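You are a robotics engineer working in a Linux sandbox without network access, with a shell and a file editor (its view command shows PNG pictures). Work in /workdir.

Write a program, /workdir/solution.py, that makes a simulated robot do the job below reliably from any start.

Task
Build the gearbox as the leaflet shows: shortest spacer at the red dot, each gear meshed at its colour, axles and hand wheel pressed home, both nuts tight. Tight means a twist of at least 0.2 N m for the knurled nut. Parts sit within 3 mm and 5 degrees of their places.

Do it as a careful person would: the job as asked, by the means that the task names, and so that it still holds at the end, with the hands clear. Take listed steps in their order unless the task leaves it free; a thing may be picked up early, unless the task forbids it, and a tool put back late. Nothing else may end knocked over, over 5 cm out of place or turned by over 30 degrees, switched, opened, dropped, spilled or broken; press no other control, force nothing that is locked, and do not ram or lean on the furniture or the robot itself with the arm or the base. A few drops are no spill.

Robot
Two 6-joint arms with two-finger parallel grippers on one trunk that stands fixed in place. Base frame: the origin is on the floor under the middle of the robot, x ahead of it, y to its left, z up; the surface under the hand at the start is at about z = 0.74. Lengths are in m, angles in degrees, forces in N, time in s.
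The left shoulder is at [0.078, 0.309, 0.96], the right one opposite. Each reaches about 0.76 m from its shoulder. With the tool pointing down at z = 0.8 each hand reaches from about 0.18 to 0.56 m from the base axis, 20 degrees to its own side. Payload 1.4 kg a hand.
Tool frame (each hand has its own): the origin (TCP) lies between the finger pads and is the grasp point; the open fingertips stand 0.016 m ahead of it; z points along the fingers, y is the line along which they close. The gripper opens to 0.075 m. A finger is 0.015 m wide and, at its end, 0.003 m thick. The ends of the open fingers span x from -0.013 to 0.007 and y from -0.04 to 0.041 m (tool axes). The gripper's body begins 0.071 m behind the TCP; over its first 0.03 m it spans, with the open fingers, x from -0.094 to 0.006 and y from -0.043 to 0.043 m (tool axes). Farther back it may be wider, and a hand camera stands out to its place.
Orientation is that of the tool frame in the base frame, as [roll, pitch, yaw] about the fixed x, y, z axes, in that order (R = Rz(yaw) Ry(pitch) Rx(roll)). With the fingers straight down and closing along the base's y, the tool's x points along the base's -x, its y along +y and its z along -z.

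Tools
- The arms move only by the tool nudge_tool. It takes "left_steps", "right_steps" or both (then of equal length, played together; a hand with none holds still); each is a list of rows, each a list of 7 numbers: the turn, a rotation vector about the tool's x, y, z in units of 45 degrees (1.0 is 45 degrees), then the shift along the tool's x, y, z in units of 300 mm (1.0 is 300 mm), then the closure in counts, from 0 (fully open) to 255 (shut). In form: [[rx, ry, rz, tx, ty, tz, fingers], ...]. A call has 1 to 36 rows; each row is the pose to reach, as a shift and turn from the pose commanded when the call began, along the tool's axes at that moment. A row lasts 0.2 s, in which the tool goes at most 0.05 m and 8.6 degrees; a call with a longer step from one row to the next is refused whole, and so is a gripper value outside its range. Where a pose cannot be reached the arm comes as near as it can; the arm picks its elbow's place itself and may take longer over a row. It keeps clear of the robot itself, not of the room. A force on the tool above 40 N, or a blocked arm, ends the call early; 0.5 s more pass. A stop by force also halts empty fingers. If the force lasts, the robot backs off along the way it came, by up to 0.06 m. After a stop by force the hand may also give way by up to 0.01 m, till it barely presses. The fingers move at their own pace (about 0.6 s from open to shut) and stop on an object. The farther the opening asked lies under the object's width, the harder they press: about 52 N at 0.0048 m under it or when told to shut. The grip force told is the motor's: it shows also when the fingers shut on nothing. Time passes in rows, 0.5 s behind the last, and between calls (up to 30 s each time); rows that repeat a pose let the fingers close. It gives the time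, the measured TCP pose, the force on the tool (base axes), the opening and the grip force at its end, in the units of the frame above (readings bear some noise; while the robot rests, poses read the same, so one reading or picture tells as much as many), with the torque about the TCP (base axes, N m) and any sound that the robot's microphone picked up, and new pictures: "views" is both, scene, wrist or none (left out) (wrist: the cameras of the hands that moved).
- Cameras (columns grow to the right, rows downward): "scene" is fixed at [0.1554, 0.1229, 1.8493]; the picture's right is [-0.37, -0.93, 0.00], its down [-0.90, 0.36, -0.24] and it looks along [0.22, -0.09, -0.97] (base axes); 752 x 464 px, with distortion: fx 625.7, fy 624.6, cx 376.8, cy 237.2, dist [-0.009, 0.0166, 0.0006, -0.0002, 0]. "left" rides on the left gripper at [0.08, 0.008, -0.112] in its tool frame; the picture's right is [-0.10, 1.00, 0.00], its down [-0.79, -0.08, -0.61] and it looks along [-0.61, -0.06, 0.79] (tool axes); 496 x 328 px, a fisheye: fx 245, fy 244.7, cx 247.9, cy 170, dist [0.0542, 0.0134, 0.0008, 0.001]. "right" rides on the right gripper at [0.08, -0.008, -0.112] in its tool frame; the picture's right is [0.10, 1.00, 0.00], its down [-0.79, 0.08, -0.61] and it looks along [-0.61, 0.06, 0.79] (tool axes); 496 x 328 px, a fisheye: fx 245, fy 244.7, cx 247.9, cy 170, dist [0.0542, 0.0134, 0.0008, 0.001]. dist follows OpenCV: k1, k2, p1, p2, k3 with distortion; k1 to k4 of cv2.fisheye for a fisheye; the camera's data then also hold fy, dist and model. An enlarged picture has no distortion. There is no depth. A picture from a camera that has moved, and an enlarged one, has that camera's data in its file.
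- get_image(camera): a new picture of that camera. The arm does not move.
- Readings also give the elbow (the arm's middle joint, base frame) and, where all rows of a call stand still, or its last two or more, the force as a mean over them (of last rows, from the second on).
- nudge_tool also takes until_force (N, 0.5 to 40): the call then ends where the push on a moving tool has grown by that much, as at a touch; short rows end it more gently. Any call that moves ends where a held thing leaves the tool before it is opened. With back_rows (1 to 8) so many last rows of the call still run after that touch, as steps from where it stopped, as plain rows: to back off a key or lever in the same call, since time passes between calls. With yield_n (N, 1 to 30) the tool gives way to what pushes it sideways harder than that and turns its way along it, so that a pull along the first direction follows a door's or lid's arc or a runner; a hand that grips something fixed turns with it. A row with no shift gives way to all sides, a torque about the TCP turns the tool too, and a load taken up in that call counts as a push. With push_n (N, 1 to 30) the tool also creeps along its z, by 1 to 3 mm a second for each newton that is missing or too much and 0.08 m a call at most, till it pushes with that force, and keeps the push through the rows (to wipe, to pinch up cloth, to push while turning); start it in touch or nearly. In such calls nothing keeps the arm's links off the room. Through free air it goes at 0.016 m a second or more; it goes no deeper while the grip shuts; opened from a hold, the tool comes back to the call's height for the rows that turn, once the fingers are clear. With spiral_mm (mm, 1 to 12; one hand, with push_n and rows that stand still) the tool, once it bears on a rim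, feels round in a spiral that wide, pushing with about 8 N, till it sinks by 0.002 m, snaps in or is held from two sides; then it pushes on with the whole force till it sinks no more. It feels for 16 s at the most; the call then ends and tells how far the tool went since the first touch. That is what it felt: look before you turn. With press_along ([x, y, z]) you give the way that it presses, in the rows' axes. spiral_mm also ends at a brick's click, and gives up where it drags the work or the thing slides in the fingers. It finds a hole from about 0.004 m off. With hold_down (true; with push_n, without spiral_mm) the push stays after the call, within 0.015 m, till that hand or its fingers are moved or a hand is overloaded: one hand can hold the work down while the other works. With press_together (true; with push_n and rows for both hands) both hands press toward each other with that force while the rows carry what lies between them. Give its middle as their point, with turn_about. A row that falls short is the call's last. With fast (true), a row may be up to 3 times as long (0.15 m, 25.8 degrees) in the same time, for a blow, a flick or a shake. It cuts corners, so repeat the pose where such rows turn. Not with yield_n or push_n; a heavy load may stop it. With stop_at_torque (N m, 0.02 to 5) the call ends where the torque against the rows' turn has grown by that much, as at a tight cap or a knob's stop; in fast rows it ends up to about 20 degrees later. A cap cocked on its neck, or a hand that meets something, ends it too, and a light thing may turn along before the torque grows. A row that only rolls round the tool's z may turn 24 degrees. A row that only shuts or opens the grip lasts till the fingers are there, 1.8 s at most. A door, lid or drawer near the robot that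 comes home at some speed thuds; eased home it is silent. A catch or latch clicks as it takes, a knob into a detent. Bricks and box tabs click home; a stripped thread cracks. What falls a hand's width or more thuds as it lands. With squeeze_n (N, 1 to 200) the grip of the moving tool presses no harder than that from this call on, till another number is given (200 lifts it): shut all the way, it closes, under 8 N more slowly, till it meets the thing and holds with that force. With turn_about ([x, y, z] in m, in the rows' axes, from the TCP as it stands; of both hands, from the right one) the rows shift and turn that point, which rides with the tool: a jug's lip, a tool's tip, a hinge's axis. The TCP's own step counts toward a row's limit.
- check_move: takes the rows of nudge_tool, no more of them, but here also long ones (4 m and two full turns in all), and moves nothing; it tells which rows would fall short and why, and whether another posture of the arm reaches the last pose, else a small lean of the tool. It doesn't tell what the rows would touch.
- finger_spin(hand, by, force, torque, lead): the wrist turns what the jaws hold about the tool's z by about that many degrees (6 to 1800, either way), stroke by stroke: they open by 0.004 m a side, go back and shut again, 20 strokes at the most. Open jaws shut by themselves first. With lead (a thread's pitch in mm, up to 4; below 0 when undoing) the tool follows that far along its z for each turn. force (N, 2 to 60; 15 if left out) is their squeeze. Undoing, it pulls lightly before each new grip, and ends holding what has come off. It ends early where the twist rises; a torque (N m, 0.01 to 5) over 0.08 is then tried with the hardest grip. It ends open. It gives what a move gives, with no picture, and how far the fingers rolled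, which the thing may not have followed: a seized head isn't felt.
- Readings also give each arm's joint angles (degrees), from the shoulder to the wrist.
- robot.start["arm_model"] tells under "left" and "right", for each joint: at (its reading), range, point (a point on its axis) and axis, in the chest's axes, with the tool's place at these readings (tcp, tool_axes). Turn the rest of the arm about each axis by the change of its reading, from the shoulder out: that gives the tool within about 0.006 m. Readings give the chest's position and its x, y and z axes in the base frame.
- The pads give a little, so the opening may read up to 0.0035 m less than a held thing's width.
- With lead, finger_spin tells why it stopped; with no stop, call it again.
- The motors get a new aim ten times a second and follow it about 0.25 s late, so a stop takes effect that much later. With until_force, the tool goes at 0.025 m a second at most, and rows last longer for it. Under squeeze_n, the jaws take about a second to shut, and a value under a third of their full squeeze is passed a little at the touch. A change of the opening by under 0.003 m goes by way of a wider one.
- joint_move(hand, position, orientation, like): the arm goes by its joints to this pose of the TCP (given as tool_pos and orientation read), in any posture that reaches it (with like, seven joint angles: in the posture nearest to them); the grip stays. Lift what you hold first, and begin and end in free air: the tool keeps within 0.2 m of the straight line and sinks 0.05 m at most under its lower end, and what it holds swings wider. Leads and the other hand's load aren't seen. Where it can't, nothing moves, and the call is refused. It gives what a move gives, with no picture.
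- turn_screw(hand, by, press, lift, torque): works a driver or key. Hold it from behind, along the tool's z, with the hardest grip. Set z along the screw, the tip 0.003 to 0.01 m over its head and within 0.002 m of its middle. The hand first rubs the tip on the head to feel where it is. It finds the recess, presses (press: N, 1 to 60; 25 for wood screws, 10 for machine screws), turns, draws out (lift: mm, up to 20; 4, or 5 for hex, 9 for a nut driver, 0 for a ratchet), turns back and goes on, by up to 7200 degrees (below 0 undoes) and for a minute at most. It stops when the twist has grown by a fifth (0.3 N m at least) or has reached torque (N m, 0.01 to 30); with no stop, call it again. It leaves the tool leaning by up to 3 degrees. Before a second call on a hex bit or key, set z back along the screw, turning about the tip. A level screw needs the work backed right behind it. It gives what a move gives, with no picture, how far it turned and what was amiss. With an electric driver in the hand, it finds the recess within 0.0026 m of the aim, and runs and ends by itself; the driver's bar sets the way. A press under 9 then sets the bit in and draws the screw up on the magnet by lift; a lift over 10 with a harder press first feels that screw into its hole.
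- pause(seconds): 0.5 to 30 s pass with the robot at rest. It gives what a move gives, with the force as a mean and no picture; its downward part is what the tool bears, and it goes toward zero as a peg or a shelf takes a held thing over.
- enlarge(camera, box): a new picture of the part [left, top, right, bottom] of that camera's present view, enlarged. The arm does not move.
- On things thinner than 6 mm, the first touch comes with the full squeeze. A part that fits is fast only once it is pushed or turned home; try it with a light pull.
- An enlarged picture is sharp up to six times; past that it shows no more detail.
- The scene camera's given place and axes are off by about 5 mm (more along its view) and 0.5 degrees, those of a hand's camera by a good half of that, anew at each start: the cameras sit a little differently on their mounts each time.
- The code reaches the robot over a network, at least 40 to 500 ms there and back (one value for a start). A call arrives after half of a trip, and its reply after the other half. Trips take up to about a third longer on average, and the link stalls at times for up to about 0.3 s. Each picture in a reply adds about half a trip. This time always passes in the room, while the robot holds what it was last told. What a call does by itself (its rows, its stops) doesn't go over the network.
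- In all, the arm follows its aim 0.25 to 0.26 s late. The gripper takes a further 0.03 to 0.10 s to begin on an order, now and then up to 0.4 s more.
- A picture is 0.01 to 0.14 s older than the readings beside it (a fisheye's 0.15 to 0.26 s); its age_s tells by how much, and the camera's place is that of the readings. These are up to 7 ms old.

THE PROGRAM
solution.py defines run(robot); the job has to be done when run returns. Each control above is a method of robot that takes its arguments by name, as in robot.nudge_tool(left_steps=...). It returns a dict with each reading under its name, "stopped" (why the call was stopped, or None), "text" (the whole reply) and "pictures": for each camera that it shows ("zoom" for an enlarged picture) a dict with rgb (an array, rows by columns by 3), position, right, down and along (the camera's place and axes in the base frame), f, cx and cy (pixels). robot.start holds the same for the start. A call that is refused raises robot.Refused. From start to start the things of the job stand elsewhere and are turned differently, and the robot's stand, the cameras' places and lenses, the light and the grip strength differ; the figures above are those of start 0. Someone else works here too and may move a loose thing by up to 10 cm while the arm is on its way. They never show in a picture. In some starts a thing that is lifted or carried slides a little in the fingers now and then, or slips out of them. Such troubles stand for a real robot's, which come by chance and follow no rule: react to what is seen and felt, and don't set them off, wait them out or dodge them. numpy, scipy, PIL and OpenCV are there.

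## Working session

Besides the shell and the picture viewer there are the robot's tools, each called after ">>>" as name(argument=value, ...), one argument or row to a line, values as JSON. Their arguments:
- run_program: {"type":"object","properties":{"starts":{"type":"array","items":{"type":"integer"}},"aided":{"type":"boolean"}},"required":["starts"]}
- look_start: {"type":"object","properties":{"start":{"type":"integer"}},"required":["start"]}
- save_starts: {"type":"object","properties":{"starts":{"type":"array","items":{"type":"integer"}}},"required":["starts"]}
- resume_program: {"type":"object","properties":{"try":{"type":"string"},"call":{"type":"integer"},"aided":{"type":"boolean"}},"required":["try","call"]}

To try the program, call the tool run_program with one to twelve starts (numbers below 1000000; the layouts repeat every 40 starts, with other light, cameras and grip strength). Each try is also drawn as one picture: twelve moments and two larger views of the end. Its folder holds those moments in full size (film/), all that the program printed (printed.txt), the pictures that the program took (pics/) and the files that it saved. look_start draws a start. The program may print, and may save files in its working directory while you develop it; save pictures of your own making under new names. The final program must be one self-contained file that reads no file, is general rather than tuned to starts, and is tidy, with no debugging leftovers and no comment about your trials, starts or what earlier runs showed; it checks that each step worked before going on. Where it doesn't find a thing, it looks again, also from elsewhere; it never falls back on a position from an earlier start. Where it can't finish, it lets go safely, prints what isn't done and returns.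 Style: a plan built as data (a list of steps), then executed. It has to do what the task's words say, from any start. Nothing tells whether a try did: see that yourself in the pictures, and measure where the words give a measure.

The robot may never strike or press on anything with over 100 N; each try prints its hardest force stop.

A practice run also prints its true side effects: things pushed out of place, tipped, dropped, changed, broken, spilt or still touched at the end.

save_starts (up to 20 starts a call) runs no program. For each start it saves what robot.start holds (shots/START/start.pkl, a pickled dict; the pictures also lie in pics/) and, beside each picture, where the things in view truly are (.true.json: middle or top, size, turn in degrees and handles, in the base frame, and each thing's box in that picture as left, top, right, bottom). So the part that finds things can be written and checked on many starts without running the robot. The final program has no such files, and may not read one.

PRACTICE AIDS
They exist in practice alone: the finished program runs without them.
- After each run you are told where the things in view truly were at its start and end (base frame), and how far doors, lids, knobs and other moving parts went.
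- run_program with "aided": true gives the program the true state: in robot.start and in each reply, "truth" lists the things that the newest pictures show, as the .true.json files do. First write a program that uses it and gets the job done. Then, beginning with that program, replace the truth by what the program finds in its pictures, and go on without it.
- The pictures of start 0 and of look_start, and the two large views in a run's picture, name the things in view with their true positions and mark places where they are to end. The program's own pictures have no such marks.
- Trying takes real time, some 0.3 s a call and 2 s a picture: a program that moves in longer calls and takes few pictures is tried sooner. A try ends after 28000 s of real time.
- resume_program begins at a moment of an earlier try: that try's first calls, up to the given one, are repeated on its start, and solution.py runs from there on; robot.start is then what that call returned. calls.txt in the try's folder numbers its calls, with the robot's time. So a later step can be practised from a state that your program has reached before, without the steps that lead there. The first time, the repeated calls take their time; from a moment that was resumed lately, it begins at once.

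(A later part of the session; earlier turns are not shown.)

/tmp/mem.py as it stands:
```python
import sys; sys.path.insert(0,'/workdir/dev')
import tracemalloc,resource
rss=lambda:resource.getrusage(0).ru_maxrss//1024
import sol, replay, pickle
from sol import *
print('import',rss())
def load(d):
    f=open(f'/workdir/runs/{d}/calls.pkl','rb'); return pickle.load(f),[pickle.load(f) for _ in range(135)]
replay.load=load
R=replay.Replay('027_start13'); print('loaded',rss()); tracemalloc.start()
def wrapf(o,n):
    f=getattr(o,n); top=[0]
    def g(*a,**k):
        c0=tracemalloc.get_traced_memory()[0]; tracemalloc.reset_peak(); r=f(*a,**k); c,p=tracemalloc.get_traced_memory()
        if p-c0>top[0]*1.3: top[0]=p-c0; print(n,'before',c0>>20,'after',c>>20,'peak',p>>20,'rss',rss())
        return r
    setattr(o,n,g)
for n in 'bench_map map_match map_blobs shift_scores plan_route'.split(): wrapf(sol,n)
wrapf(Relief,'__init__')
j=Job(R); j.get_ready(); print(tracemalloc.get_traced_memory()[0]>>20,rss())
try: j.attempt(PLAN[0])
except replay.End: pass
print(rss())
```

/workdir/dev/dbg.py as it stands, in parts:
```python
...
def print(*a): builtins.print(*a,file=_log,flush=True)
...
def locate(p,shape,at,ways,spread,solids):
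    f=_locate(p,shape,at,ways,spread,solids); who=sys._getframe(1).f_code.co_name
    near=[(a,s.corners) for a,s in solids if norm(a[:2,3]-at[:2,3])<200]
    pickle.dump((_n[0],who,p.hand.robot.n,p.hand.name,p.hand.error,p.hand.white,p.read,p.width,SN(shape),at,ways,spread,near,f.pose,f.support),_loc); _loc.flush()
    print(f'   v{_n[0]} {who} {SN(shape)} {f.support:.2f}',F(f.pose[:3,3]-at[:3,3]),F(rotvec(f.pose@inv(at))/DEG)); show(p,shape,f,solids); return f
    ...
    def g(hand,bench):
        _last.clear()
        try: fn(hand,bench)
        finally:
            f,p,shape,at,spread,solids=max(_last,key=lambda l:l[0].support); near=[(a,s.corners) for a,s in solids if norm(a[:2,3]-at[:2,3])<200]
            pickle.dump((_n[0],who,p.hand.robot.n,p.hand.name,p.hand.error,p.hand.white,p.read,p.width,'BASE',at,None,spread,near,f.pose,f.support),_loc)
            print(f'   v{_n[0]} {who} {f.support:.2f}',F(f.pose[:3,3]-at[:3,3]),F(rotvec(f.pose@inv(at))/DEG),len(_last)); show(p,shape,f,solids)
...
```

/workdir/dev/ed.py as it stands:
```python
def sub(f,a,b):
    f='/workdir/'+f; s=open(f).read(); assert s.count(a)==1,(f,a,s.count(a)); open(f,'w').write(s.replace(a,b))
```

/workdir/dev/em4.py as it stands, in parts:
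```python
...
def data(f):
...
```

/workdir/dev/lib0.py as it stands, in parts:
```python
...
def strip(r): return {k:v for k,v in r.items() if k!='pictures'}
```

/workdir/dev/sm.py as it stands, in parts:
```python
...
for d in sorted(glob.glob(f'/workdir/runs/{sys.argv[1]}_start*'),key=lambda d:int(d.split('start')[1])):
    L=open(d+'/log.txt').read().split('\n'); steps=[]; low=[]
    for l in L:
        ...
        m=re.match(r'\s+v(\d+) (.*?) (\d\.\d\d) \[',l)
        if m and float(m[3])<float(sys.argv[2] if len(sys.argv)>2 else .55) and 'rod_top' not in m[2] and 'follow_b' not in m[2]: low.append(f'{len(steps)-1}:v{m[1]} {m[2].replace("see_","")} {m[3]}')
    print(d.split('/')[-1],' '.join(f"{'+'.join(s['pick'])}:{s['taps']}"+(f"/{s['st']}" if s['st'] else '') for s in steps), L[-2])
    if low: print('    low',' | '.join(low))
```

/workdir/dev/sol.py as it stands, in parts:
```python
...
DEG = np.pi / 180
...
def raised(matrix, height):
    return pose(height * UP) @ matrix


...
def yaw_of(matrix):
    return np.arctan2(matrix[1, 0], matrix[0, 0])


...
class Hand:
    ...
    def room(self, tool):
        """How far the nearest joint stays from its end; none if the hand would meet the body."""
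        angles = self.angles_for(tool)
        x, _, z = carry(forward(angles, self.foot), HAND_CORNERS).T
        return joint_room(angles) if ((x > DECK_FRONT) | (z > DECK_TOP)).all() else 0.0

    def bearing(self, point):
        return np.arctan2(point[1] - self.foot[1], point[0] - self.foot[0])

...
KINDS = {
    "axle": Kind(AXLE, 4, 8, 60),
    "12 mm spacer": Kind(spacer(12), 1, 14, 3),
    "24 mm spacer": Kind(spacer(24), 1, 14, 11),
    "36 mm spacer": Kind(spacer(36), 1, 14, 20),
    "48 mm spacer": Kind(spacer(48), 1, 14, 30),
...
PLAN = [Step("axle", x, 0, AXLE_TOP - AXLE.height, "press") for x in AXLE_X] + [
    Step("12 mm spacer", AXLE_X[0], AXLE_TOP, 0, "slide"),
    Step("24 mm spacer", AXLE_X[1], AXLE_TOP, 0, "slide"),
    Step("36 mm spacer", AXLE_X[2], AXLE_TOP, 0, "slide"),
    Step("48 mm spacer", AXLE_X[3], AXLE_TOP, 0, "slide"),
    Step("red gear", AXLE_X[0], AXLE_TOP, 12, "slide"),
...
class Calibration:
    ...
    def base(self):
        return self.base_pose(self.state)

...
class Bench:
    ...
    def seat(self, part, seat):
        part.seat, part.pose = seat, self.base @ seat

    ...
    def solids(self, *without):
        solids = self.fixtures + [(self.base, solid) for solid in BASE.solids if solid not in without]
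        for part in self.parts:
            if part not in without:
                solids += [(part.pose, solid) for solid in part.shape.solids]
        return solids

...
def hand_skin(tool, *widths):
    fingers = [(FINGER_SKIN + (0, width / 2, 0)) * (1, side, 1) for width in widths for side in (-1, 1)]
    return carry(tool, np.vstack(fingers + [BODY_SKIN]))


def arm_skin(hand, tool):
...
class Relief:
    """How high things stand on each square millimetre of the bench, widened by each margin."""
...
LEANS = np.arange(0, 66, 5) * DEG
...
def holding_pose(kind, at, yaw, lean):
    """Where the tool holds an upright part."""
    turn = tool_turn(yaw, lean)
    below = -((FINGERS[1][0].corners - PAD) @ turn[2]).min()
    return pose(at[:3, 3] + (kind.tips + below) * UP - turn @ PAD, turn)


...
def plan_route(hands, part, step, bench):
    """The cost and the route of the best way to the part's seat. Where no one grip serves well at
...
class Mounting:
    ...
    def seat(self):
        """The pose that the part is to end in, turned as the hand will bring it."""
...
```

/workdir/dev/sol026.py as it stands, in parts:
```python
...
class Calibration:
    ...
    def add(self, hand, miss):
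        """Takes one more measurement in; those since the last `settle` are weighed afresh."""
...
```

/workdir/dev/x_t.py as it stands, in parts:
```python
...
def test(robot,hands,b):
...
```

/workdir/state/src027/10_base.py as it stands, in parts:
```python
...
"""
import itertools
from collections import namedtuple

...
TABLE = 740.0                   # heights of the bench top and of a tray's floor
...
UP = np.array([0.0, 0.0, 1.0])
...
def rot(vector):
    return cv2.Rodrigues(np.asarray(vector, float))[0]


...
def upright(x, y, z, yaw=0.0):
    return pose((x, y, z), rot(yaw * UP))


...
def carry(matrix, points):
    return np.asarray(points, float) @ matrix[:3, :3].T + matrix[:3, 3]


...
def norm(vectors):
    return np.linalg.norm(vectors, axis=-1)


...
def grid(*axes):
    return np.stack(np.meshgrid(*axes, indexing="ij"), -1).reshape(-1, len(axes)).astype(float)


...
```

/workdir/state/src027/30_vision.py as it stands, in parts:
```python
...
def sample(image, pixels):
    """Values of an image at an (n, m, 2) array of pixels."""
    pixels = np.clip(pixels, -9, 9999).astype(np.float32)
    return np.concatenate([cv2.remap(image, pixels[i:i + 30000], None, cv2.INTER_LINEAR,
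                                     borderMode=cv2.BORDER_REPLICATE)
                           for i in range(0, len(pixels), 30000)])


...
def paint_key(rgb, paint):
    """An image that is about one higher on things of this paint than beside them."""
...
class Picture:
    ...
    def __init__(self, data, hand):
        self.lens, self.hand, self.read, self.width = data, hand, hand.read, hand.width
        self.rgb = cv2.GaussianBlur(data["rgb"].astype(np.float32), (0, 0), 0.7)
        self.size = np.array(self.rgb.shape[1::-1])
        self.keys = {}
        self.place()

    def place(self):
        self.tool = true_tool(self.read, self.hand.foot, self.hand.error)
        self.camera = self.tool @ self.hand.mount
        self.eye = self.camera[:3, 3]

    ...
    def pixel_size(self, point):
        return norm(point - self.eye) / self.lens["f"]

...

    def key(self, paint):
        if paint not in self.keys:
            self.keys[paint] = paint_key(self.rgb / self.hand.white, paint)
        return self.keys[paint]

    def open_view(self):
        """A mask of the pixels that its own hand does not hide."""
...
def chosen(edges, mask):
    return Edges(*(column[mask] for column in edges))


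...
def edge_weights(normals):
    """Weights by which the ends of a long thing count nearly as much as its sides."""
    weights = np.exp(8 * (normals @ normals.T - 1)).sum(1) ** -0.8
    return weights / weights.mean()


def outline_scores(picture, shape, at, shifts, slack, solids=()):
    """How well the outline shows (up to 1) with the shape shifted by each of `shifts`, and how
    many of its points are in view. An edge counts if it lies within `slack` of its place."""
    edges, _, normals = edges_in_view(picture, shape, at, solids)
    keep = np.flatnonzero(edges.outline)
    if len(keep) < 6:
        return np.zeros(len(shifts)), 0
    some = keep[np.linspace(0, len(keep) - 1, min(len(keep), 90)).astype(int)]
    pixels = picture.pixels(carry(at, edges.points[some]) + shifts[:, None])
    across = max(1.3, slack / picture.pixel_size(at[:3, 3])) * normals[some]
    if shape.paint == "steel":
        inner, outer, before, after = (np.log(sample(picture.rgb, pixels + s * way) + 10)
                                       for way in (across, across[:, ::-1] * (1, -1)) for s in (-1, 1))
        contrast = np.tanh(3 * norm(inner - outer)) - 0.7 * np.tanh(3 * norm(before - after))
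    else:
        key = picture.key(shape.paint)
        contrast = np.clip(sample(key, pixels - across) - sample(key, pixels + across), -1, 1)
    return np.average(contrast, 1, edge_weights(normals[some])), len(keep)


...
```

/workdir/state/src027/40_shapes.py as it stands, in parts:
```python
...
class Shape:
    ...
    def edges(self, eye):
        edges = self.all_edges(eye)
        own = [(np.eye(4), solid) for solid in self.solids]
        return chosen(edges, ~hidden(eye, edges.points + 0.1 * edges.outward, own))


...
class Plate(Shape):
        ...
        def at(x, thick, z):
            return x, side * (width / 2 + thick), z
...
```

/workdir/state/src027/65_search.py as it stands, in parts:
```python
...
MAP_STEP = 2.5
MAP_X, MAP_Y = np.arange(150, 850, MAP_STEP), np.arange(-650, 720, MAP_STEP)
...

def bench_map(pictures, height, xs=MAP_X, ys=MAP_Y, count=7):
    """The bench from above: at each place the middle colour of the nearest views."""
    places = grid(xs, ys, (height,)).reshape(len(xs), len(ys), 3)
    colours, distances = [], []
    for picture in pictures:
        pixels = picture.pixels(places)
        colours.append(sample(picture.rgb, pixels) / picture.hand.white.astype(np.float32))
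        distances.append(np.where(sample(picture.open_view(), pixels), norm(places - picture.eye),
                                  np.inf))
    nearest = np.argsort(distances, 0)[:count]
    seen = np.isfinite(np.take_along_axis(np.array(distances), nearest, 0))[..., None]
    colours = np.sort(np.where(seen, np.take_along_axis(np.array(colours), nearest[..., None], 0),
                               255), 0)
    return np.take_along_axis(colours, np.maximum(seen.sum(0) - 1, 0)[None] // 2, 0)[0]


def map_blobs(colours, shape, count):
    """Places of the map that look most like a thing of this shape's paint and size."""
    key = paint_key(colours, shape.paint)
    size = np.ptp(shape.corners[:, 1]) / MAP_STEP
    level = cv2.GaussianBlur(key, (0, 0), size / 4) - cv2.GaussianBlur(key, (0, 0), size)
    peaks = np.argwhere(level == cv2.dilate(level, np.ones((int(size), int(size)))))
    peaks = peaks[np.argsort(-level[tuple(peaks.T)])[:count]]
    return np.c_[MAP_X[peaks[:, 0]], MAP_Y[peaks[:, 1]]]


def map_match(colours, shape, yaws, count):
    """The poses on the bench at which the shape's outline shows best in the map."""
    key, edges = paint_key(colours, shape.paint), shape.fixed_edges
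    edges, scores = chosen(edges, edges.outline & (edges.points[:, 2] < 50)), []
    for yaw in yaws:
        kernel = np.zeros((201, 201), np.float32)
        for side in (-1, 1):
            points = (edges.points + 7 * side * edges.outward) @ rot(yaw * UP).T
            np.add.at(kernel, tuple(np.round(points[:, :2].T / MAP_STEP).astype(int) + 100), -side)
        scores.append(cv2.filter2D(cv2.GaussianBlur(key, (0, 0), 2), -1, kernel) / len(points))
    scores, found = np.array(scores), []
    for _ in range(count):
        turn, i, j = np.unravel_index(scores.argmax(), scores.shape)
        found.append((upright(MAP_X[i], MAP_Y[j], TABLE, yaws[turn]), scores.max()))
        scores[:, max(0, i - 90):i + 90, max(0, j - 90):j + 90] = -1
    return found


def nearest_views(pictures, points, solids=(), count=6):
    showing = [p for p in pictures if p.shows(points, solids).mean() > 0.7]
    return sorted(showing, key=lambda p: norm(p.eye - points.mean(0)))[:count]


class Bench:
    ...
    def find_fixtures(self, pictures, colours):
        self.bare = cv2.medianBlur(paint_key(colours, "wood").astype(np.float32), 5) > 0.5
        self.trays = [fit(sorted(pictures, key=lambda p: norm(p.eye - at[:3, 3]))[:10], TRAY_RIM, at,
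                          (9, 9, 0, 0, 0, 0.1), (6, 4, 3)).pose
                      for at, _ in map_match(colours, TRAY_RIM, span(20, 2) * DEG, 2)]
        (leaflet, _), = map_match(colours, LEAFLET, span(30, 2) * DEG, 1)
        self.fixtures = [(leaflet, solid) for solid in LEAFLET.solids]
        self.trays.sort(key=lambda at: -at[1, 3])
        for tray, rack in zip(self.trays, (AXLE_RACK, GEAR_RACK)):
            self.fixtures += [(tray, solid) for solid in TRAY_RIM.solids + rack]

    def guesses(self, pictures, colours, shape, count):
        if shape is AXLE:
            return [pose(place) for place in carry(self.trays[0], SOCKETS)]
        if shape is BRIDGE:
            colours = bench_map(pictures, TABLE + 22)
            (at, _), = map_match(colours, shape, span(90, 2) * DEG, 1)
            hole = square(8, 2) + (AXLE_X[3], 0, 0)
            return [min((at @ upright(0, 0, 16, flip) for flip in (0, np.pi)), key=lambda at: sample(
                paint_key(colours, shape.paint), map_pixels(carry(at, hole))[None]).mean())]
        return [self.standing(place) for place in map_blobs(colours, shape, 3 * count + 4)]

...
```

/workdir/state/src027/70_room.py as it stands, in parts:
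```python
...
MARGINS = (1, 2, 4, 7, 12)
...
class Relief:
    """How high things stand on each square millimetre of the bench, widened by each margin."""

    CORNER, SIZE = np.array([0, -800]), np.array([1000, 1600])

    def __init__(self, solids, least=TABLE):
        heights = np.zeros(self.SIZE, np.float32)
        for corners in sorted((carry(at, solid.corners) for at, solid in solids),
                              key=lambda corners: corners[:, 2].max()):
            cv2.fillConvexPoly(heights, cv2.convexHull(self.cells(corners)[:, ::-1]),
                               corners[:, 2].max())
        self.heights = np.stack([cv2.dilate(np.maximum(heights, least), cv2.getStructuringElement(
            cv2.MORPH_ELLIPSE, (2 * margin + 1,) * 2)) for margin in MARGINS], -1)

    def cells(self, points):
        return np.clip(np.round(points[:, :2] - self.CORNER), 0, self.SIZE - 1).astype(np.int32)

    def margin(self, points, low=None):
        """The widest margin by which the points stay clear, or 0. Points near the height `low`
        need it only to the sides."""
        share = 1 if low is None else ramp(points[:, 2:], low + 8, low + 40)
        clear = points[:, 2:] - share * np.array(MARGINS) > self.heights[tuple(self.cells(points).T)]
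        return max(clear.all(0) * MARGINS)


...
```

```bash
cd /workdir; cat > /tmp/e9.py <<'EOF'
import sys; sys.path.insert(0,'/workdir/dev')
from ed import sub
sub('src/10_base.py','import itertools\n','import functools\nimport itertools\n')
f='src/30_vision.py'
sub(f,'''        self.rgb = cv2.GaussianBlur(data["rgb"].astype(np.float32), (0, 0), 0.7)
        self.size = np.array(self.rgb.shape[1::-1])
        self.keys = {}
        self.place()
''','''        self.size = np.array(data["rgb"].shape[1::-1])
        self.place()

    @property
    @functools.lru_cache(maxsize=6)
    def rgb(self):
        return cv2.GaussianBlur(self.lens["rgb"].astype(np.float32), (0, 0), 0.7)
''')
sub(f,'''    def key(self, paint):
        if paint not in self.keys:
            self.keys[paint] = paint_key(self.rgb / self.hand.white, paint)
        return self.keys[paint]
''','''    @functools.lru_cache(maxsize=10)
    def key(self, paint):
        return paint_key(self.rgb / self.hand.white, paint)
''')
sub(f,'''    pixels = picture.pixels(carry(at, edges.points[some]) + shifts[:, None])
    across = max(1.3, slack / picture.pixel_size(at[:3, 3])) * normals[some]
    if shape.paint == "steel":
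        inner, outer, before, after = (np.log(sample(picture.rgb, pixels + s * way) + 10)
                                       for way in (across, across[:, ::-1] * (1, -1)) for s in (-1, 1))
        contrast = np.tanh(3 * norm(inner - outer)) - 0.7 * np.tanh(3 * norm(before - after))
    else:
        key = picture.key(shape.paint)
        contrast = np.clip(sample(key, pixels - across) - sample(key, pixels + across), -1, 1)
    return np.average(contrast, 1, edge_weights(normals[some])), len(keep)
''','''    points, weights = carry(at, edges.points[some]), edge_weights(normals[some]) / len(some)
    across = max(1.3, slack / picture.pixel_size(at[:3, 3])) * normals[some]
    scores = [contrast(picture, shape.paint, picture.pixels(points + batch), across) @ weights
              for batch in np.array_split(shifts[:, None], 1 + len(shifts) // 500)]
    return np.concatenate(scores), len(keep)
''')
sub(f,'def outline_scores(','''def contrast(picture, paint, pixels, across):
    """How much each of the pixels looks like the outline of a thing of this paint, up to 1."""
    if paint != "steel":
        key = picture.key(paint)
        return np.clip(sample(key, pixels - across) - sample(key, pixels + across), -1, 1)
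    inner, outer, before, after = (np.log(sample(picture.rgb, pixels + side * way) + 10)
                                   for way in (across, across[:, ::-1] * (1, -1))
                                   for side in (-1, 1))
    return np.tanh(3 * norm(inner - outer)) - 0.7 * np.tanh(3 * norm(before - after))


def outline_scores(''')
sub(f,'''    pixels = np.clip(pixels, -9, 9999).astype(np.float32)
    return np.concatenate([cv2.remap(image, pixels[i:i + 30000], None, cv2.INTER_LINEAR,
                                     borderMode=cv2.BORDER_REPLICATE)
                           for i in range(0, len(pixels), 30000)])
''','''    return cv2.remap(image, np.clip(pixels, -9, 9999).astype(np.float32), None, cv2.INTER_LINEAR,
                     borderMode=cv2.BORDER_REPLICATE)
''')
f='src/65_search.py'
s=open('/workdir/'+f).read()
a=s[s.index('def bench_map('):s.index('def map_blobs')]
sub(f,a,'''def bench_map(pictures, height):
    """The bench from above: at each place the middle colour of the seven nearest views."""
    masks, strips = [picture.open_view() for picture in pictures], []
    for xs in np.array_split(MAP_X, 14):
        places = grid(xs, MAP_Y, (height,)).reshape(len(xs), -1, 3)
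        colours, distances = [], []
        for picture, mask in zip(pictures, masks):
            pixels = picture.pixels(places)
            colours.append(sample(picture.rgb, pixels) / picture.hand.white.astype(np.float32))
            distances.append(np.where(sample(mask, pixels), norm(places - picture.eye), np.inf))
        nearest = np.argsort(distances, 0)[:7]
        seen = np.isfinite(np.take_along_axis(np.array(distances), nearest, 0))[..., None]
        colours = np.take_along_axis(np.array(colours), nearest[..., None], 0)
        middle = np.maximum(seen.sum(0, keepdims=True) - 1, 0) // 2
        strips.append(np.take_along_axis(np.sort(np.where(seen, colours, 255), 0), middle, 0)[0])
    return np.concatenate(strips)


''')
a=s[s.index('    edges, scores = chosen(edges, edges.outline'):s.index('def nearest_views')]
sub(f,a,'''    edges, key = chosen(edges, edges.outline & (edges.points[:, 2] < 50)), cv2.GaussianBlur(key, (0, 0), 2)
    scores, turns, found = np.zeros(key.shape), np.zeros(key.shape), []
    for yaw in yaws:
        kernel = np.zeros((201, 201), np.float32)
        for side in (-1, 1):
            points = (edges.points + 7 * side * edges.outward) @ rot(yaw * UP).T
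            np.add.at(kernel, tuple(np.round(points[:, :2].T / MAP_STEP).astype(int) + 100), -side)
        score = cv2.filter2D(key, -1, kernel)
        scores, turns = np.maximum(scores, score), np.where(score > scores, yaw, turns)
    for _ in range(count):
        i, j = np.unravel_index(scores.argmax(), scores.shape)
        found.append(upright(MAP_X[i], MAP_Y[j], TABLE, turns[i, j]))
        scores[max(0, i - 90):i + 90, max(0, j - 90):j + 90] = -1
    return found


''')
sub(f,"for at, _ in map_match(","for at in map_match(")
sub(f,"(leaflet, _), = map_match","leaflet, = map_match")
sub(f,"(at, _), = map_match","at, = map_match")
f='src/70_room.py'
sub(f,"CORNER, SIZE = np.array([0, -800]), np.array([1000, 1600])","CORNER, SIZE = np.array([140, -700]), np.array([760, 1450])")
sub(f,'''        self.heights = np.stack([cv2.dilate(np.maximum(heights, least), cv2.getStructuringElement(
            cv2.MORPH_ELLIPSE, (2 * margin + 1,) * 2)) for margin in MARGINS], -1)
''','''        self.heights = np.zeros((*self.SIZE, len(MARGINS)), np.float32)
        for i, margin in enumerate(MARGINS):
            disc = cv2.getStructuringElement(cv2.MORPH_ELLIPSE, (2 * margin + 1,) * 2)
            self.heights[..., i] = cv2.dilate(np.maximum(heights, least), disc)
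''')
f='dev/sm.py'
s=open('/workdir/'+f).read()
a=s[s.index("        if m and float(m[3])<"):s.index("    print(d.split")]
sub(f,a,'''        if cur and (not m or m[2]!=cur[2]):
            if float(cur[3])<float(sys.argv[2] if len(sys.argv)>2 else .55) and 'follow_b' not in cur[2]: low.append(f'{len(steps)-1}:v{cur[1]} {cur[2].replace("see_","")} {cur[3]}')
            cur=None
        if m and (not cur or float(m[3])>float(cur[3])): cur=m
''')
sub(f,"steps=[]; low=[]","steps=[]; low=[]; cur=None")
sub('dev/dbg.py',"who=sys._getframe(1).f_code.co_name\n","who=sys._getframe(1).f_code.co_name.replace('<genexpr>','see_loose')\n")
EOF
python3 /tmp/e9.py; python3 dev/build.py; time python3 /tmp/mem.py; rm -rf runs/027_start{11,12,16,18,19,44,50}; python3 dev/sm.py 027 .6 | grep low
```

```text
import 95
loaded 140
shift_scores before 0 after 2 peak 8 rss 153
bench_map before 23 after 21 peak 43 rss 201
map_match before 21 after 21 peak 27 rss 201
map_blobs before 19 after 19 peak 24 rss 201
17 204
__init__ before 17 after 39 peak 51 rss 213
plan_route before 17 after 17 peak 51 rss 213
222
    low 13:Looking again, since no hand can bring the pillar to its seat. | 13:Looking again, since no hand can bring the pillar to its seat. | 13:Looking again, since no hand can bring the pillar to its seat. | 13:Looking again, since no hand can bring the pillar to its seat. | 13:Stopped, since no hand can bring the pillar to its seat. Not done: pillar, bridge, nut, nu
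    low 13:v160 seated pillar 0.58
    low 4:Looking again, since the 12 mm spacer is not where it was. | 4:v32 <genexpr> 12 mm spacer 0.16
real	1m10.025s
user	1m10.078s
sys	0m0.144s
```

```bash
cd /workdir
for i in 13 15 17 40; do echo "--- $i"; grep -E "RESULT|built" runs/027_start$i/log.txt | tail -5; done; awk '/== step 16/,/== step 17/' runs/027_start13/log.txt | grep -v "see_grip nut 0.[0-5]" | cut -c1-130 | head -90
```

```text
--- 13
 RESULT T[422, 133, 824, 830, 0, 167.0] base T[423, 133, 740, 844, 0, 167.0]
 RESULT None base T[424, 134, 740, 844, 0, 168.0]
 RESULT None base T[423, 133, 740, 844, 0, 168.0]
 RESULT None base T[423, 133, 740, 844, 0, 168.0]
The gearbox is built.
--- 15
 RESULT T[488, 78, 824, 830, 0, -5.0] base T[488, 78, 740, 844, 0, -5.0]
 RESULT None base T[488, 77, 740, 844, 0, -5.0]
 RESULT None base T[489, 80, 740, 844, 0, -3.0]
 RESULT None base T[489, 80, 740, 844, 0, -3.0]
The gearbox is built.
--- 17
 RESULT T[483, 5, 824, 830, 0, -98.0] base T[483, 6, 740, 844, 0, -98.0]
 RESULT None base T[483, 6, 740, 844, 0, -98.0]
 RESULT None base T[483, 6, 740, 844, 0, -98.0]
 RESULT None base T[483, 6, 740, 844, 0, -98.0]
The gearbox is built.
--- 40
 RESULT T[425, 62, 824, 830, 0, 174.0] base T[424, 61, 740, 844, 0, 174.0]
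 RESULT None base T[425, 64, 740, 844, 0, 175.0]
 RESULT None base T[425, 64, 740, 844, 0, 175.0]
 RESULT None base T[425, 64, 740, 844, 0, 175.0]
The gearbox is built.
== step 16 call 616 t 1426.9 real 2650 nut
 c617 pick nut [593.0 65.5] right cost 2.3 lean 50 yaws 60 70 drop 0 high 0
   v155 <genexpr> nut 0.77 [0.9 0.2 -1.6] [-0.2 0.1 -0.0]
   v156 <genexpr> nut 0.74 [-0.9 0.3 -1.8] [-0.2 0.1 0.0]
  width 24.2
   v157 see_grip nut 0.73 [0.0 0.6 -0.4] [-0.1 0.3 -0.0]
   v158 see_grip nut 0.73 [0.1 0.4 -0.5] [-2.8 1.2 0.0]
   v159 see_grip nut 0.74 [0.2 0.9 -0.4] [2.6 -0.6 -0.0]
   v164 base 0.92 [-1.3 0.9 -0.7] [-0.2 -0.1 -0.1] 2
  c628 go [28.0] off [-3.6 -0.9 22.6] F [0.7 -0.1 -1.0] 
  c629 go [22.0] off [-2.0 -0.9 18.7] F [1.0 -0.5 1.8] 
   v165 follow_base 0.99 [-0.0 -0.3 -0.7] [-0.1 0.1 -0.0] 2
  c631 go [18.0] off [-0.9 -0.2 16.3] F [-0.2 -0.4 0.3] 
  c632 go [9.0] off [4.7 0.3 13.2] F [-0.3 -1.7 5.1] 
  c633 go [4.0] off [6.3 -0.4 13.2] F [0.4 -1.5 6.3] 
  TAP False aside [0.0 0.0] sway [0.0 0.0] h 0.1
  c634 go [28.0] off [0.7 -0.1 22.3] F [0.8 0.2 -2.1] 
   v166 see_grip nut 0.71 [0.0 0.2 -0.0] [0.1 -0.0 -0.0]
   v167 see_grip nut 0.73 [0.1 0.0 -0.1] [-2.6 0.9 -0.0]
   v168 see_grip nut 0.60 [0.2 0.3 0.0] [2.7 -1.0 -0.0]
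   v173 base 0.99 [2.2 -1.3 -0.6] [-0.1 -0.1 -0.2] 2
  c638 go [28.0] off [0.7 -0.3 25.9] F [-1.2 -4.1 -0.4] 
  c639 go [22.0] off [-0.6 -0.0 18.8] F [0.2 -0.9 0.9] 
   v174 follow_base 0.81 [-2.1 1.3 -1.2] [-0.0 -0.1 0.1] 2
  c641 go [18.0] off [-0.6 0.3 15.5] F [0.8 0.1 0.8] 
  c642 go [9.0] off [5.9 -0.6 13.2] F [-0.2 -1.0 5.2] 
  c643 go [4.0] off [7.7 -0.8 13.2] F [1.6 1.6 2.4] 
  TAP False aside [0.0 0.0] sway [0.0 0.0] h -0.4
  c644 go [28.0] off [1.2 0.3 22.3] F [-0.3 -0.2 -2.9] 
   v175 see_grip nut 0.70 [-0.1 -0.2 0.0] [-0.1 0.1 -0.0]
   v176 see_grip nut 0.71 [-0.3 -0.5 -0.1] [-2.8 1.1 -0.0]
   v182 base 0.99 [2.0 -1.4 -0.4] [-0.2 -0.1 -0.1] 2
  c648 go [28.0] off [1.6 0.4 26.1] F [-1.1 -3.2 -0.4] 
  c649 go [22.0] off [-0.4 0.2 19.6] F [-2.3 -1.7 1.3] 
   v183 follow_base 0.83 [-2.0 1.4 -0.9] [-0.0 -0.1 0.1] 2
  c651 go [18.0] off [0.8 -0.8 16.3] F [-0.1 -0.5 2.2] 
  c652 go [9.0] off [5.5 -0.1 13.3] F [0.3 -0.6 4.9] 
  c653 go [4.0] off [6.7 -1.0 13.2] F [-0.2 -1.5 7.4] 
  TAP False aside [0.0 0.0] sway [0.0 0.0] h 0.3
  c654 go [28.0] off [0.8 -0.5 22.6] F [0.2 0.0 -2.1] 
   v184 see_grip nut 0.68 [-0.1 -0.3 0.0] [-0.2 0.1 -0.0]
   v185 see_grip nut 0.74 [-0.2 -0.5 -0.1] [-2.8 1.1 -0.0]
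   v191 base 0.98 [2.0 -1.5 -1.0] [-0.2 0.0 -0.1] 2
  c658 go [28.0] off [2.3 -0.9 26.2] F [-1.8 -2.4 0.3] 
  c659 go [22.0] off [0.7 -1.5 19.0] F [-0.6 0.7 2.1] 
   v192 follow_base 0.97 [-1.4 0.7 -0.6] [-0.0 -0.0 0.0] 2
  c661 go [18.0] off [1.0 -1.1 14.9] F [-0.3 -0.6 1.7] 
  c662 go [9.0] off [6.1 -0.4 13.4] F [-0.1 -0.9 4.5] 
  c663 go [4.0] off [8.4 -0.8 11.8] F [1.9 2.2 1.9] 
  TAP False aside [1.3 0.0] sway [0.0 0.0] h -1.9
  c664 go [28.0] off [2.3 -0.6 22.4] F [-0.3 -0.1 -1.3] 
   v193 see_grip nut 0.67 [-0.2 -0.4 0.1] [-0.1 0.1 -0.0]
   v194 see_grip nut 0.73 [-0.3 -0.7 -0.0] [-2.8 1.1 0.0]
   v200 base 0.99 [1.3 -0.8 -0.7] [-0.2 -0.1 0.1] 2
  c668 go [28.0] off [1.9 1.1 26.1] F [-0.5 -0.5 1.1] 
  c669 go [22.0] off [-0.3 1.6 18.8] F [0.1 0.8 0.6] 
   v201 follow_base 0.82 [-2.1 1.3 -1.1] [-0.0 -0.0 0.1] 2
  c671 go [18.0] off [-0.1 0.4 15.7] F [1.4 -0.5 0.7] 
  c672 go [9.0] off [5.0 1.0 13.5] F [-1.0 -1.2 5.2] 
  c673 go [4.0] off [6.5 0.8 13.4] F [-0.7 -1.6 7.3] 
  TAP False aside [-1.3 0.0] sway [0.0 0.0] h 0.5
  c674 go [28.0] off [-0.5 1.9 22.2] F [0.1 0.3 -2.9] 
   v202 see_grip nut 0.68 [-0.1 -0.2 0.0] [-0.2 0.1 -0.0]
   v203 see_grip nut 0.76 [-0.2 -0.4 -0.1] [-2.8 1.1 -0.0]
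   v204 base 1.00 [1.9 -1.2 -0.9] [-0.1 0.0 -0.1] 2
  c678 go [28.0] off [2.3 1.1 26.4] F [-1.6 -3.9 -0.2] 
  c679 go [22.0] off [0.5 1.6 19.2] F [0.3 0.0 2.0] 
   v205 follow_base 0.85 [-1.9 1.4 -0.8] [-0.0 -0.1 0.1] 2
  c681 go [18.0] off [1.8 1.1 15.7] F [0.7 -0.4 0.3] 
  c682 go [9.0] off [6.2 0.6 13.6] F [-1.4 -1.1 4.5] 
  c683 go [4.0] off [7.7 0.4 12.1] F [2.0 2.9 0.3] 
  TAP False aside [0.0 1.3] sway [0.0 0.0] h -1.9
  c684 go [28.0] off [2.5 0.7 23.0] F [0.2 -0.1 -3.3] 
   v206 see_grip nut 0.68 [-0.1 -0.3 0.0] [-0.2 0.0 0.0]
   v207 see_grip nut 0.75 [-0.2 -0.7 -0.1] [-2.9 1.0 -0.0]
   v213 base 0.99 [1.6 -2.0 -1.0] [-0.2 0.0 0.1] 2
  c688 go [28.0] off [-1.4 -0.6 22.7] F [0.8 3.1 -1.0] 
  c689 go [22.0] off [-0.8 -1.0 19.0] F [-0.4 0.7 0.6] 
   v214 follow_base 0.99 [-0.5 0.2 -0.5] [-0.0 0.0 0.0] 2
  c691 go [18.0] off [-1.3 -1.4 14.7] F [0.2 0.7 -0.7] 
  c692 go [9.0] off [-2.1 -0.8 6.1] F [0.4 -2.1 3.0] 
  TAP True aside [-0.0 -1.3] sway [0.0 0.0] h -7.5
  c693 go [5.4] off [-2.0 -0.4 5.2] F [-2.9 -6.9 8.6] 
  c694 go [6.5] off [-1.9 -0.5 5.4] F [-4.2 -5.6 6.8] 
   v215 base 0.99 [-0.5 0.2 -1.4] [-0.2 -0.0 0.2] 2
   v216 see_seated nut 0.73 [-0.0 -0.7 0.2] [-0.2 0.1 -0.0]
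   v217 follow_nut nut 0.69 [-0.4 -0.2 0.8] [0.1 0.1 -0.0]
   v218 follow_nut nut 0.78 [0.1 0.3 0.8] [0.2 0.2 -0.0]
  c708 stroke left 15 yaw -80 w 24.5 off [0.3 -0.2 -0.6] F [-2.8 1.9 2.0] M 0.01
  c712 stroke left 15 yaw -79 w 24.8 off [0.2 -0.1 -1.0] F [-1.7 -0.3 1.0] M 0.09
```

View /workdir/runs/027_start15/film.png

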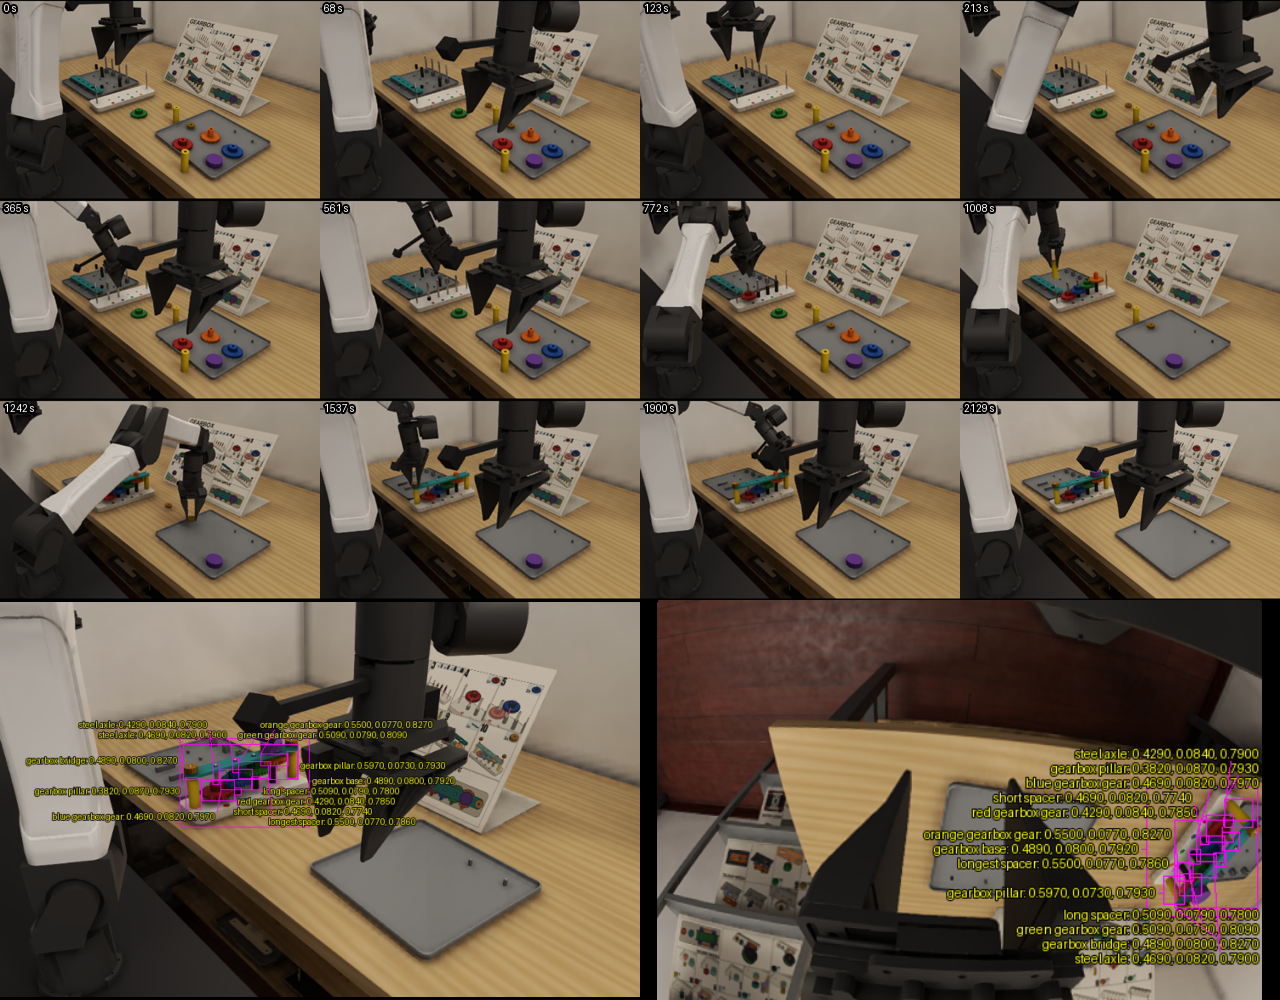

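```bash
cd /workdir; cat > dev/taps.py <<'EOF'
import sys,glob,re,numpy as np
np.set_printoptions(precision=1,suppress=True,linewidth=200)
T=[]
for d in sorted(sum([glob.glob(f'/workdir/runs/{r}_start*') for r in sys.argv[1].split(',')],[])):
    G=[]
    for l in open(d+'/log.txt'):
        if l.startswith('== step'): step=int(l.split()[2]); n=0
        m=re.search(r'pick .*\] (\w+) cost (\S+) lean (\d+)',l)
        if m: hand,lean=m[1][0],int(m[3])
        m=re.match(r'\s+c(\d+) go \[(\S+)\] off \[(.*?)\]',l)
        if m: G.append(np.r_[float(m[2]),list(map(float,m[3].split())),int(m[1])])
        m=re.search(r'follow_base (\S+) (\[.*?\])',l)
        if m: G=[]; fb=m[1]+m[2]
        if l.startswith('  TAP'):
            n+=1; T.append(dict(id=d.split('/')[-1].replace('start',''),step=step,hand=hand,lean=lean,ok='True' in l,n=n,G=G[:],fb=fb,l=l.strip()[9:]))
if __name__=='__main__':
    bad={(t['id'],t['step']) for t in T if t['n']>=int(sys.argv[2])}
    for t in T:
        if (t['id'],t['step']) in bad: e=t['G'][0][0]-4; print(t['id'],t['step'],t['hand'],t['lean'],'c%d'%t['G'][0][4],'OK' if t['ok'] else '--',*[g[1:4]-(0,0,e) for g in t['G']],t['l'].split(' h ')[0].split('] ')[1],'fb',t['fb'])
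    for nm,ss in (('axle',range(4)),('spacer',range(4,8)),('gear',range(8,12)),('pillar',(12,13)),('bridge',(14,)),('nut',(15,16)),('wheel',(17,))):
        a=[t for t in T if t['step'] in ss]; print(nm,'first %d/%d'%(sum(t['ok'] for t in a if t['n']==1),sum(t['n']==1 for t in a)),'taps',len(a),end='; ')
    print()
EOF
python3 dev/taps.py 027 2
```

```text
027_13 16 r 50 c631 -- [-0.9 -0.2  2.3] [ 4.7  0.3 -0.8] [ 6.3 -0.4 -0.8] sway [0.0 0.0] fb 0.99[-0.0 -0.3 -0.7]
027_13 16 r 50 c641 -- [-0.6  0.3  1.5] [ 5.9 -0.6 -0.8] [ 7.7 -0.8 -0.8] sway [0.0 0.0] fb 0.81[-2.1 1.3 -1.2]
027_13 16 r 50 c651 -- [ 0.8 -0.8  2.3] [ 5.5 -0.1 -0.7] [ 6.7 -1.  -0.8] sway [0.0 0.0] fb 0.83[-2.0 1.4 -0.9]
027_13 16 r 50 c661 -- [ 1.  -1.1  0.9] [ 6.1 -0.4 -0.6] [ 8.4 -0.8 -2.2] sway [0.0 0.0] fb 0.97[-1.4 0.7 -0.6]
027_13 16 r 50 c671 -- [-0.1  0.4  1.7] [ 5.   1.  -0.5] [ 6.5  0.8 -0.6] sway [0.0 0.0] fb 0.82[-2.1 1.3 -1.1]
027_13 16 r 50 c681 -- [1.8 1.1 1.7] [ 6.2  0.6 -0.4] [ 7.7  0.4 -1.9] sway [0.0 0.0] fb 0.85[-1.9 1.4 -0.8]
027_13 16 r 50 c691 OK [-1.3 -1.4  0.7] [-2.1 -0.8 -7.9] sway [0.0 0.0] fb 0.99[-0.5 0.2 -0.5]
027_14 7 l 50 c297 -- [-1.1 -0.2  5.4] [ 2.3  0.  -0.4] [ 3.3 -0.2 -0.5] sway [0.7 -0.3] fb 0.99[-0.1 0.2 -0.9]
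027_14 7 l 50 c308 OK [ 0.6 -0.3  6.3] [-0.1  0.4 -2. ] [-1.7  2.6 -7.5] sway [1.6 -1.3] fb 0.99[-0.1 -1.1 0.2]
027_15 17 r 40 c758 -- [-0.4  0.6  6.4] [ 0.2  0.1 -0.5] [ 0.5 -0.3 -1.5] sway [-0.2 1.0] fb 0.97[0.7 -0.2 -0.5]
027_15 17 r 40 c769 -- [-0.5  0.2  7.4] [ 0.6 -0.3 -0.7] [ 2.9 -0.1 -1.2] sway [0.1 0.8] fb 0.98[0.2 -0.4 -1.2]
027_15 17 r 40 c780 -- [ 0.7 -0.2  7.6] [ 1.2  0.2 -0.5] [ 2.6  0.2 -1.1] sway [0.2 1.2] fb 0.99[-0.8 0.6 -1.2]
027_15 17 r 40 c791 -- [2.  1.3 7.2] [ 1.8  0.9 -0.7] [ 3.3  1.  -1.4] sway [0.3 1.0] fb 0.97[-0.3 0.4 -0.8]
027_15 17 r 40 c802 -- [-0.2 -1.2  6.9] [-0.2 -0.9 -1.2] [-0.2 -1.4 -1.9] sway [0.3 1.0] fb 0.98[-0.2 0.4 -0.9]
027_15 17 r 40 c813 OK [-1.8  0.5  5.9] [-0.2  0.1 -0.7] [-1.9  0.4 -8.7] sway [0.5 1.1] fb 0.99[-0.7 1.1 -1.1]
027_17 1 l 20 c144 -- [-0.   1.5  5. ] [-0.8 -0.5 -1.3] [-0.8 -0.4 -2.5] sway [0.0 0.0] fb 0.99[0.4 0.5 0.2]
027_17 1 l 20 c153 OK [ 0.  -0.6  6.1] [ 0.1  0.1 -5. ] sway [0.0 0.0] fb 1.00[-1.0 -1.0 -0.5]
027_17 8 r 30 c345 -- [ 0.1 -1.1  4.5] [ 2.9  0.3 -1.8] [ 4.2  0.4 -2.8] sway [0.2 -0.0] fb 0.99[1.4 -0.6 0.3]
027_17 8 r 30 c356 OK [0.4 0.6 3.6] [-0.4  0.1 -5. ] sway [1.1 1.5] fb 1.00[-1.3 1.1 -0.1]
027_17 11 r 0 c432 -- [-0.6  0.2  4.3] [-0.5  1.3 -0.9] [-0.1  1.4 -2.1] sway [0.6 0.5] fb 0.99[0.4 -0.7 -0.7]
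027_17 11 r 0 c443 OK [-0.6 -0.8  4.8] [-0.6  0.1 -3.8] sway [1.0 1.4] fb 0.98[-0.9 1.2 -0.7]
027_17 13 r 0 c506 -- [-1.   1.2  5.3] [ 0.3  0.1 -1.1] [ 0.3  1.8 -2.4] sway [0.0 0.0] fb 0.98[1.0 -1.4 -0.1]
027_17 13 r 0 c516 -- [-0.6 -0.6  4.4] [ 0.7 -0.2 -1.5] [ 0.7  0.6 -3. ] sway [0.0 0.0] fb 0.99[-0.1 -0.4 -0.4]
027_17 13 r 0 c526 OK [-1.6 -0.3  4.3] [ 0.7 -0.4 -2.7] [ 0.9 -0.2 -8.9] sway [0.0 0.0] fb 0.99[-0.0 -0.5 -0.4]
027_17 17 r 0 c775 -- [-1.7  1.5  3. ] [-0.2 -1.  -2.1] [-0.9 -3.1 -3.2] sway [-0.4 0.4] fb 0.91[1.7 -1.3 0.3]
027_17 17 r 0 c786 -- [ 0.8 -0.   4.9] [ 0.3  0.5 -1.5] [-0.3  0.3 -2.8] sway [0.4 -2.1] fb 0.91[0.6 -1.2 -0.5]
027_17 17 r 0 c797 OK [0.1 0.1 5.3] [-0.3  0.3 -5.3] sway [-0.5 -1.0] fb 0.92[1.1 -1.7 -1.4]
027_40 14 l 5 c511 -- [-0.4 -0.4  4.6] [-1.7  0.  -3. ] sway [0.1 0.0] fb 0.87[0.6 0.8 0.5]
027_40 14 l 5 c521 OK [0.4 0.1 5.8] [ 0.  -0.1 -6.7] sway [-0.0 0.4] fb 0.97[-0.2 -0.4 -0.1]
027_40 17 r 0 c763 -- [ 1.3 -1.4  3.4] [ 0.7 -1.  -1.3] [ 0.5 -1.7 -2.2] sway [-0.2 0.4] fb 1.00[0.4 -0.2 -0.0]
027_40 17 r 0 c774 OK [-0.5  0.1  2.6] [ 0.5 -0.4 -4.3] sway [0.1 0.3] fb 1.00[1.1 -1.0 -0.1]
axle first 19/20 taps 21; spacer first 19/20 taps 21; gear first 18/20 taps 22; pillar first 8/9 taps 11; bridge first 3/4 taps 5; nut first 7/8 taps 14; wheel first 1/4 taps 12; 
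```

```bash
cd /workdir/dev; cat > ck.py <<'EOF'
import sys,pickle; sys.path.insert(0,'/workdir/dev')
import sol
from sol import *
np.set_printoptions(precision=1,suppress=True,linewidth=200); cv2.setNumThreads(1)
def restore(d,i):
    C={k:v for k,v in vars(sol).items()}
    for k,v in KINDS.items(): C['K'+k]=v; C['S'+k]=v.shape
    C['robot']=None
    class U(pickle.Unpickler):
        def persistent_load(s,k): return C[k]
    return U(open(f'/workdir/runs/{d}/ck{i}.pkl','rb')).load()[0]
EOF
cat > /tmp/p14.py <<'EOF'
import sys; sys.path.insert(0,'/workdir/dev')
from ck import *
j=restore('027_start14',13); b=j.bench; step=PLAN[13]; p=[p for p in b.parts if p.name=='pillar' and p.seat is None][0]
print(b.base[:3,3],'leaflet',b.fixtures[0][0][:3,3],yaw_of(b.fixtures[0][0])/DEG)
R=Relief(b.solids(p)); seat=b.base@upright(step.x,0,0)
for h in j.hands:
  print(h.name,norm(seat[:2,3]-h.foot[:2]),h.error[:6]/DEG,h.error[16:19])
  for lean in LEANS[6:]:
    out=[]
    for dy in (-30,-15,0,15,30):
      s=''
      for drop in (0,40,92):
        t=holding_pose(p.kind,raised(seat,drop),h.bearing(seat[:3,3])+dy*DEG,lean); sk=np.vstack([hand_skin(t,20,25),arm_skin(h,t)])
        s+='%.0f/%d '%(h.room(t)/DEG,R.margin(sk,sk[:,2].min()))
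      out.append(s)
    print(round(lean/DEG),' | '.join(out))
print(plan_route(j.hands,p,step,b)[::2])
EOF
python3 /tmp/p14.py
```

```text
[531.7  58.8 762. ] leaflet [727.5  12.5 740. ] 0.0
left 635.7139334912677 [-0.3 -0.2 -0.6  2.6  2.3 -4.9] [ 2.9 -6.6 -8.6]
30 -28/0 -28/4 -28/12  | -28/0 -28/4 -28/12  | -28/2 -28/4 -28/12  | -28/4 -28/4 -28/12  | -28/0 -28/4 -28/12 
35 -28/0 -28/4 -28/12  | -18/0 -28/4 -28/12  | -11/2 -28/4 -28/12  | -17/2 -28/4 -28/12  | -28/0 -28/4 -28/12 
40 -7/0 -22/4 -28/12  | 6/0 -1/4 -28/12  | 9/0 3/4 -13/12  | 6/1 -0/4 -25/12  | -6/0 -19/4 -28/12 
45 9/0 3/4 -12/12  | 18/0 14/4 4/12  | 21/0 17/4 9/12  | 19/0 14/4 5/12  | 9/0 4/4 -11/12 
50 19/0 15/4 7/12  | 28/0 25/4 18/12  | 31/0 28/4 21/12  | 28/0 25/4 18/12  | 20/0 16/4 7/12 
55 27/0 24/4 18/12  | 35/0 33/4 28/12  | 38/0 36/4 31/12  | 36/0 34/4 28/12  | 28/0 25/4 19/12 
60 34/0 32/4 27/12  | 42/0 40/4 36/12  | 44/0 43/2 39/12  | 42/0 41/0 36/12  | 34/0 32/4 28/12 
65 39/0 38/4 34/12  | 47/0 46/4 43/12  | 49/0 49/0 46/12  | 47/0 46/0 43/12  | 39/0 38/4 35/12 
right 664.5896640530926 [ 0.4  0.3  0.   0.5 -2.4  1.5] [-2.9  6.6 -3.4]
30 -28/2 -28/4 -28/12  | -28/0 -28/4 -28/12  | -28/0 -28/4 -28/12  | -28/0 -28/4 -28/12  | -28/0 -28/4 -28/12 
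35 -28/1 -28/4 -28/12  | -28/0 -28/4 -28/12  | -28/0 -28/4 -28/12  | -28/0 -28/4 -28/12  | -28/0 -28/4 -28/12 
40 -28/0 -28/4 -28/12  | -28/0 -28/4 -28/12  | -28/0 -28/4 -28/12  | -28/0 -28/4 -28/12  | -28/0 -28/4 -28/12 
45 -28/0 -28/4 -28/12  | -6/0 -16/4 -28/12  | -2/0 -8/4 -28/12  | -7/0 -17/4 -28/12  | -28/0 -28/4 -28/12 
50 -4/0 -11/4 -28/12  | 9/0 5/4 -5/12  | 13/0 9/4 0/12  | 9/0 5/4 -6/12  | -6/0 -14/4 -28/12 
55 9/0 5/4 -4/12  | 20/0 17/4 11/12  | 23/0 20/4 14/12  | 19/0 17/4 10/12  | 8/0 4/4 -6/12 
60 18/0 16/4 10/12  | 27/0 26/4 21/12  | 30/0 29/4 24/12  | 27/0 25/4 21/12  | 17/0 15/4 9/12 
65 24/0 23/2 19/12  | 33/0 33/4 29/12  | 36/0 35/4 32/12  | 33/0 32/4 29/12  | 23/0 22/4 18/12 
(np.float64(inf), None)
```

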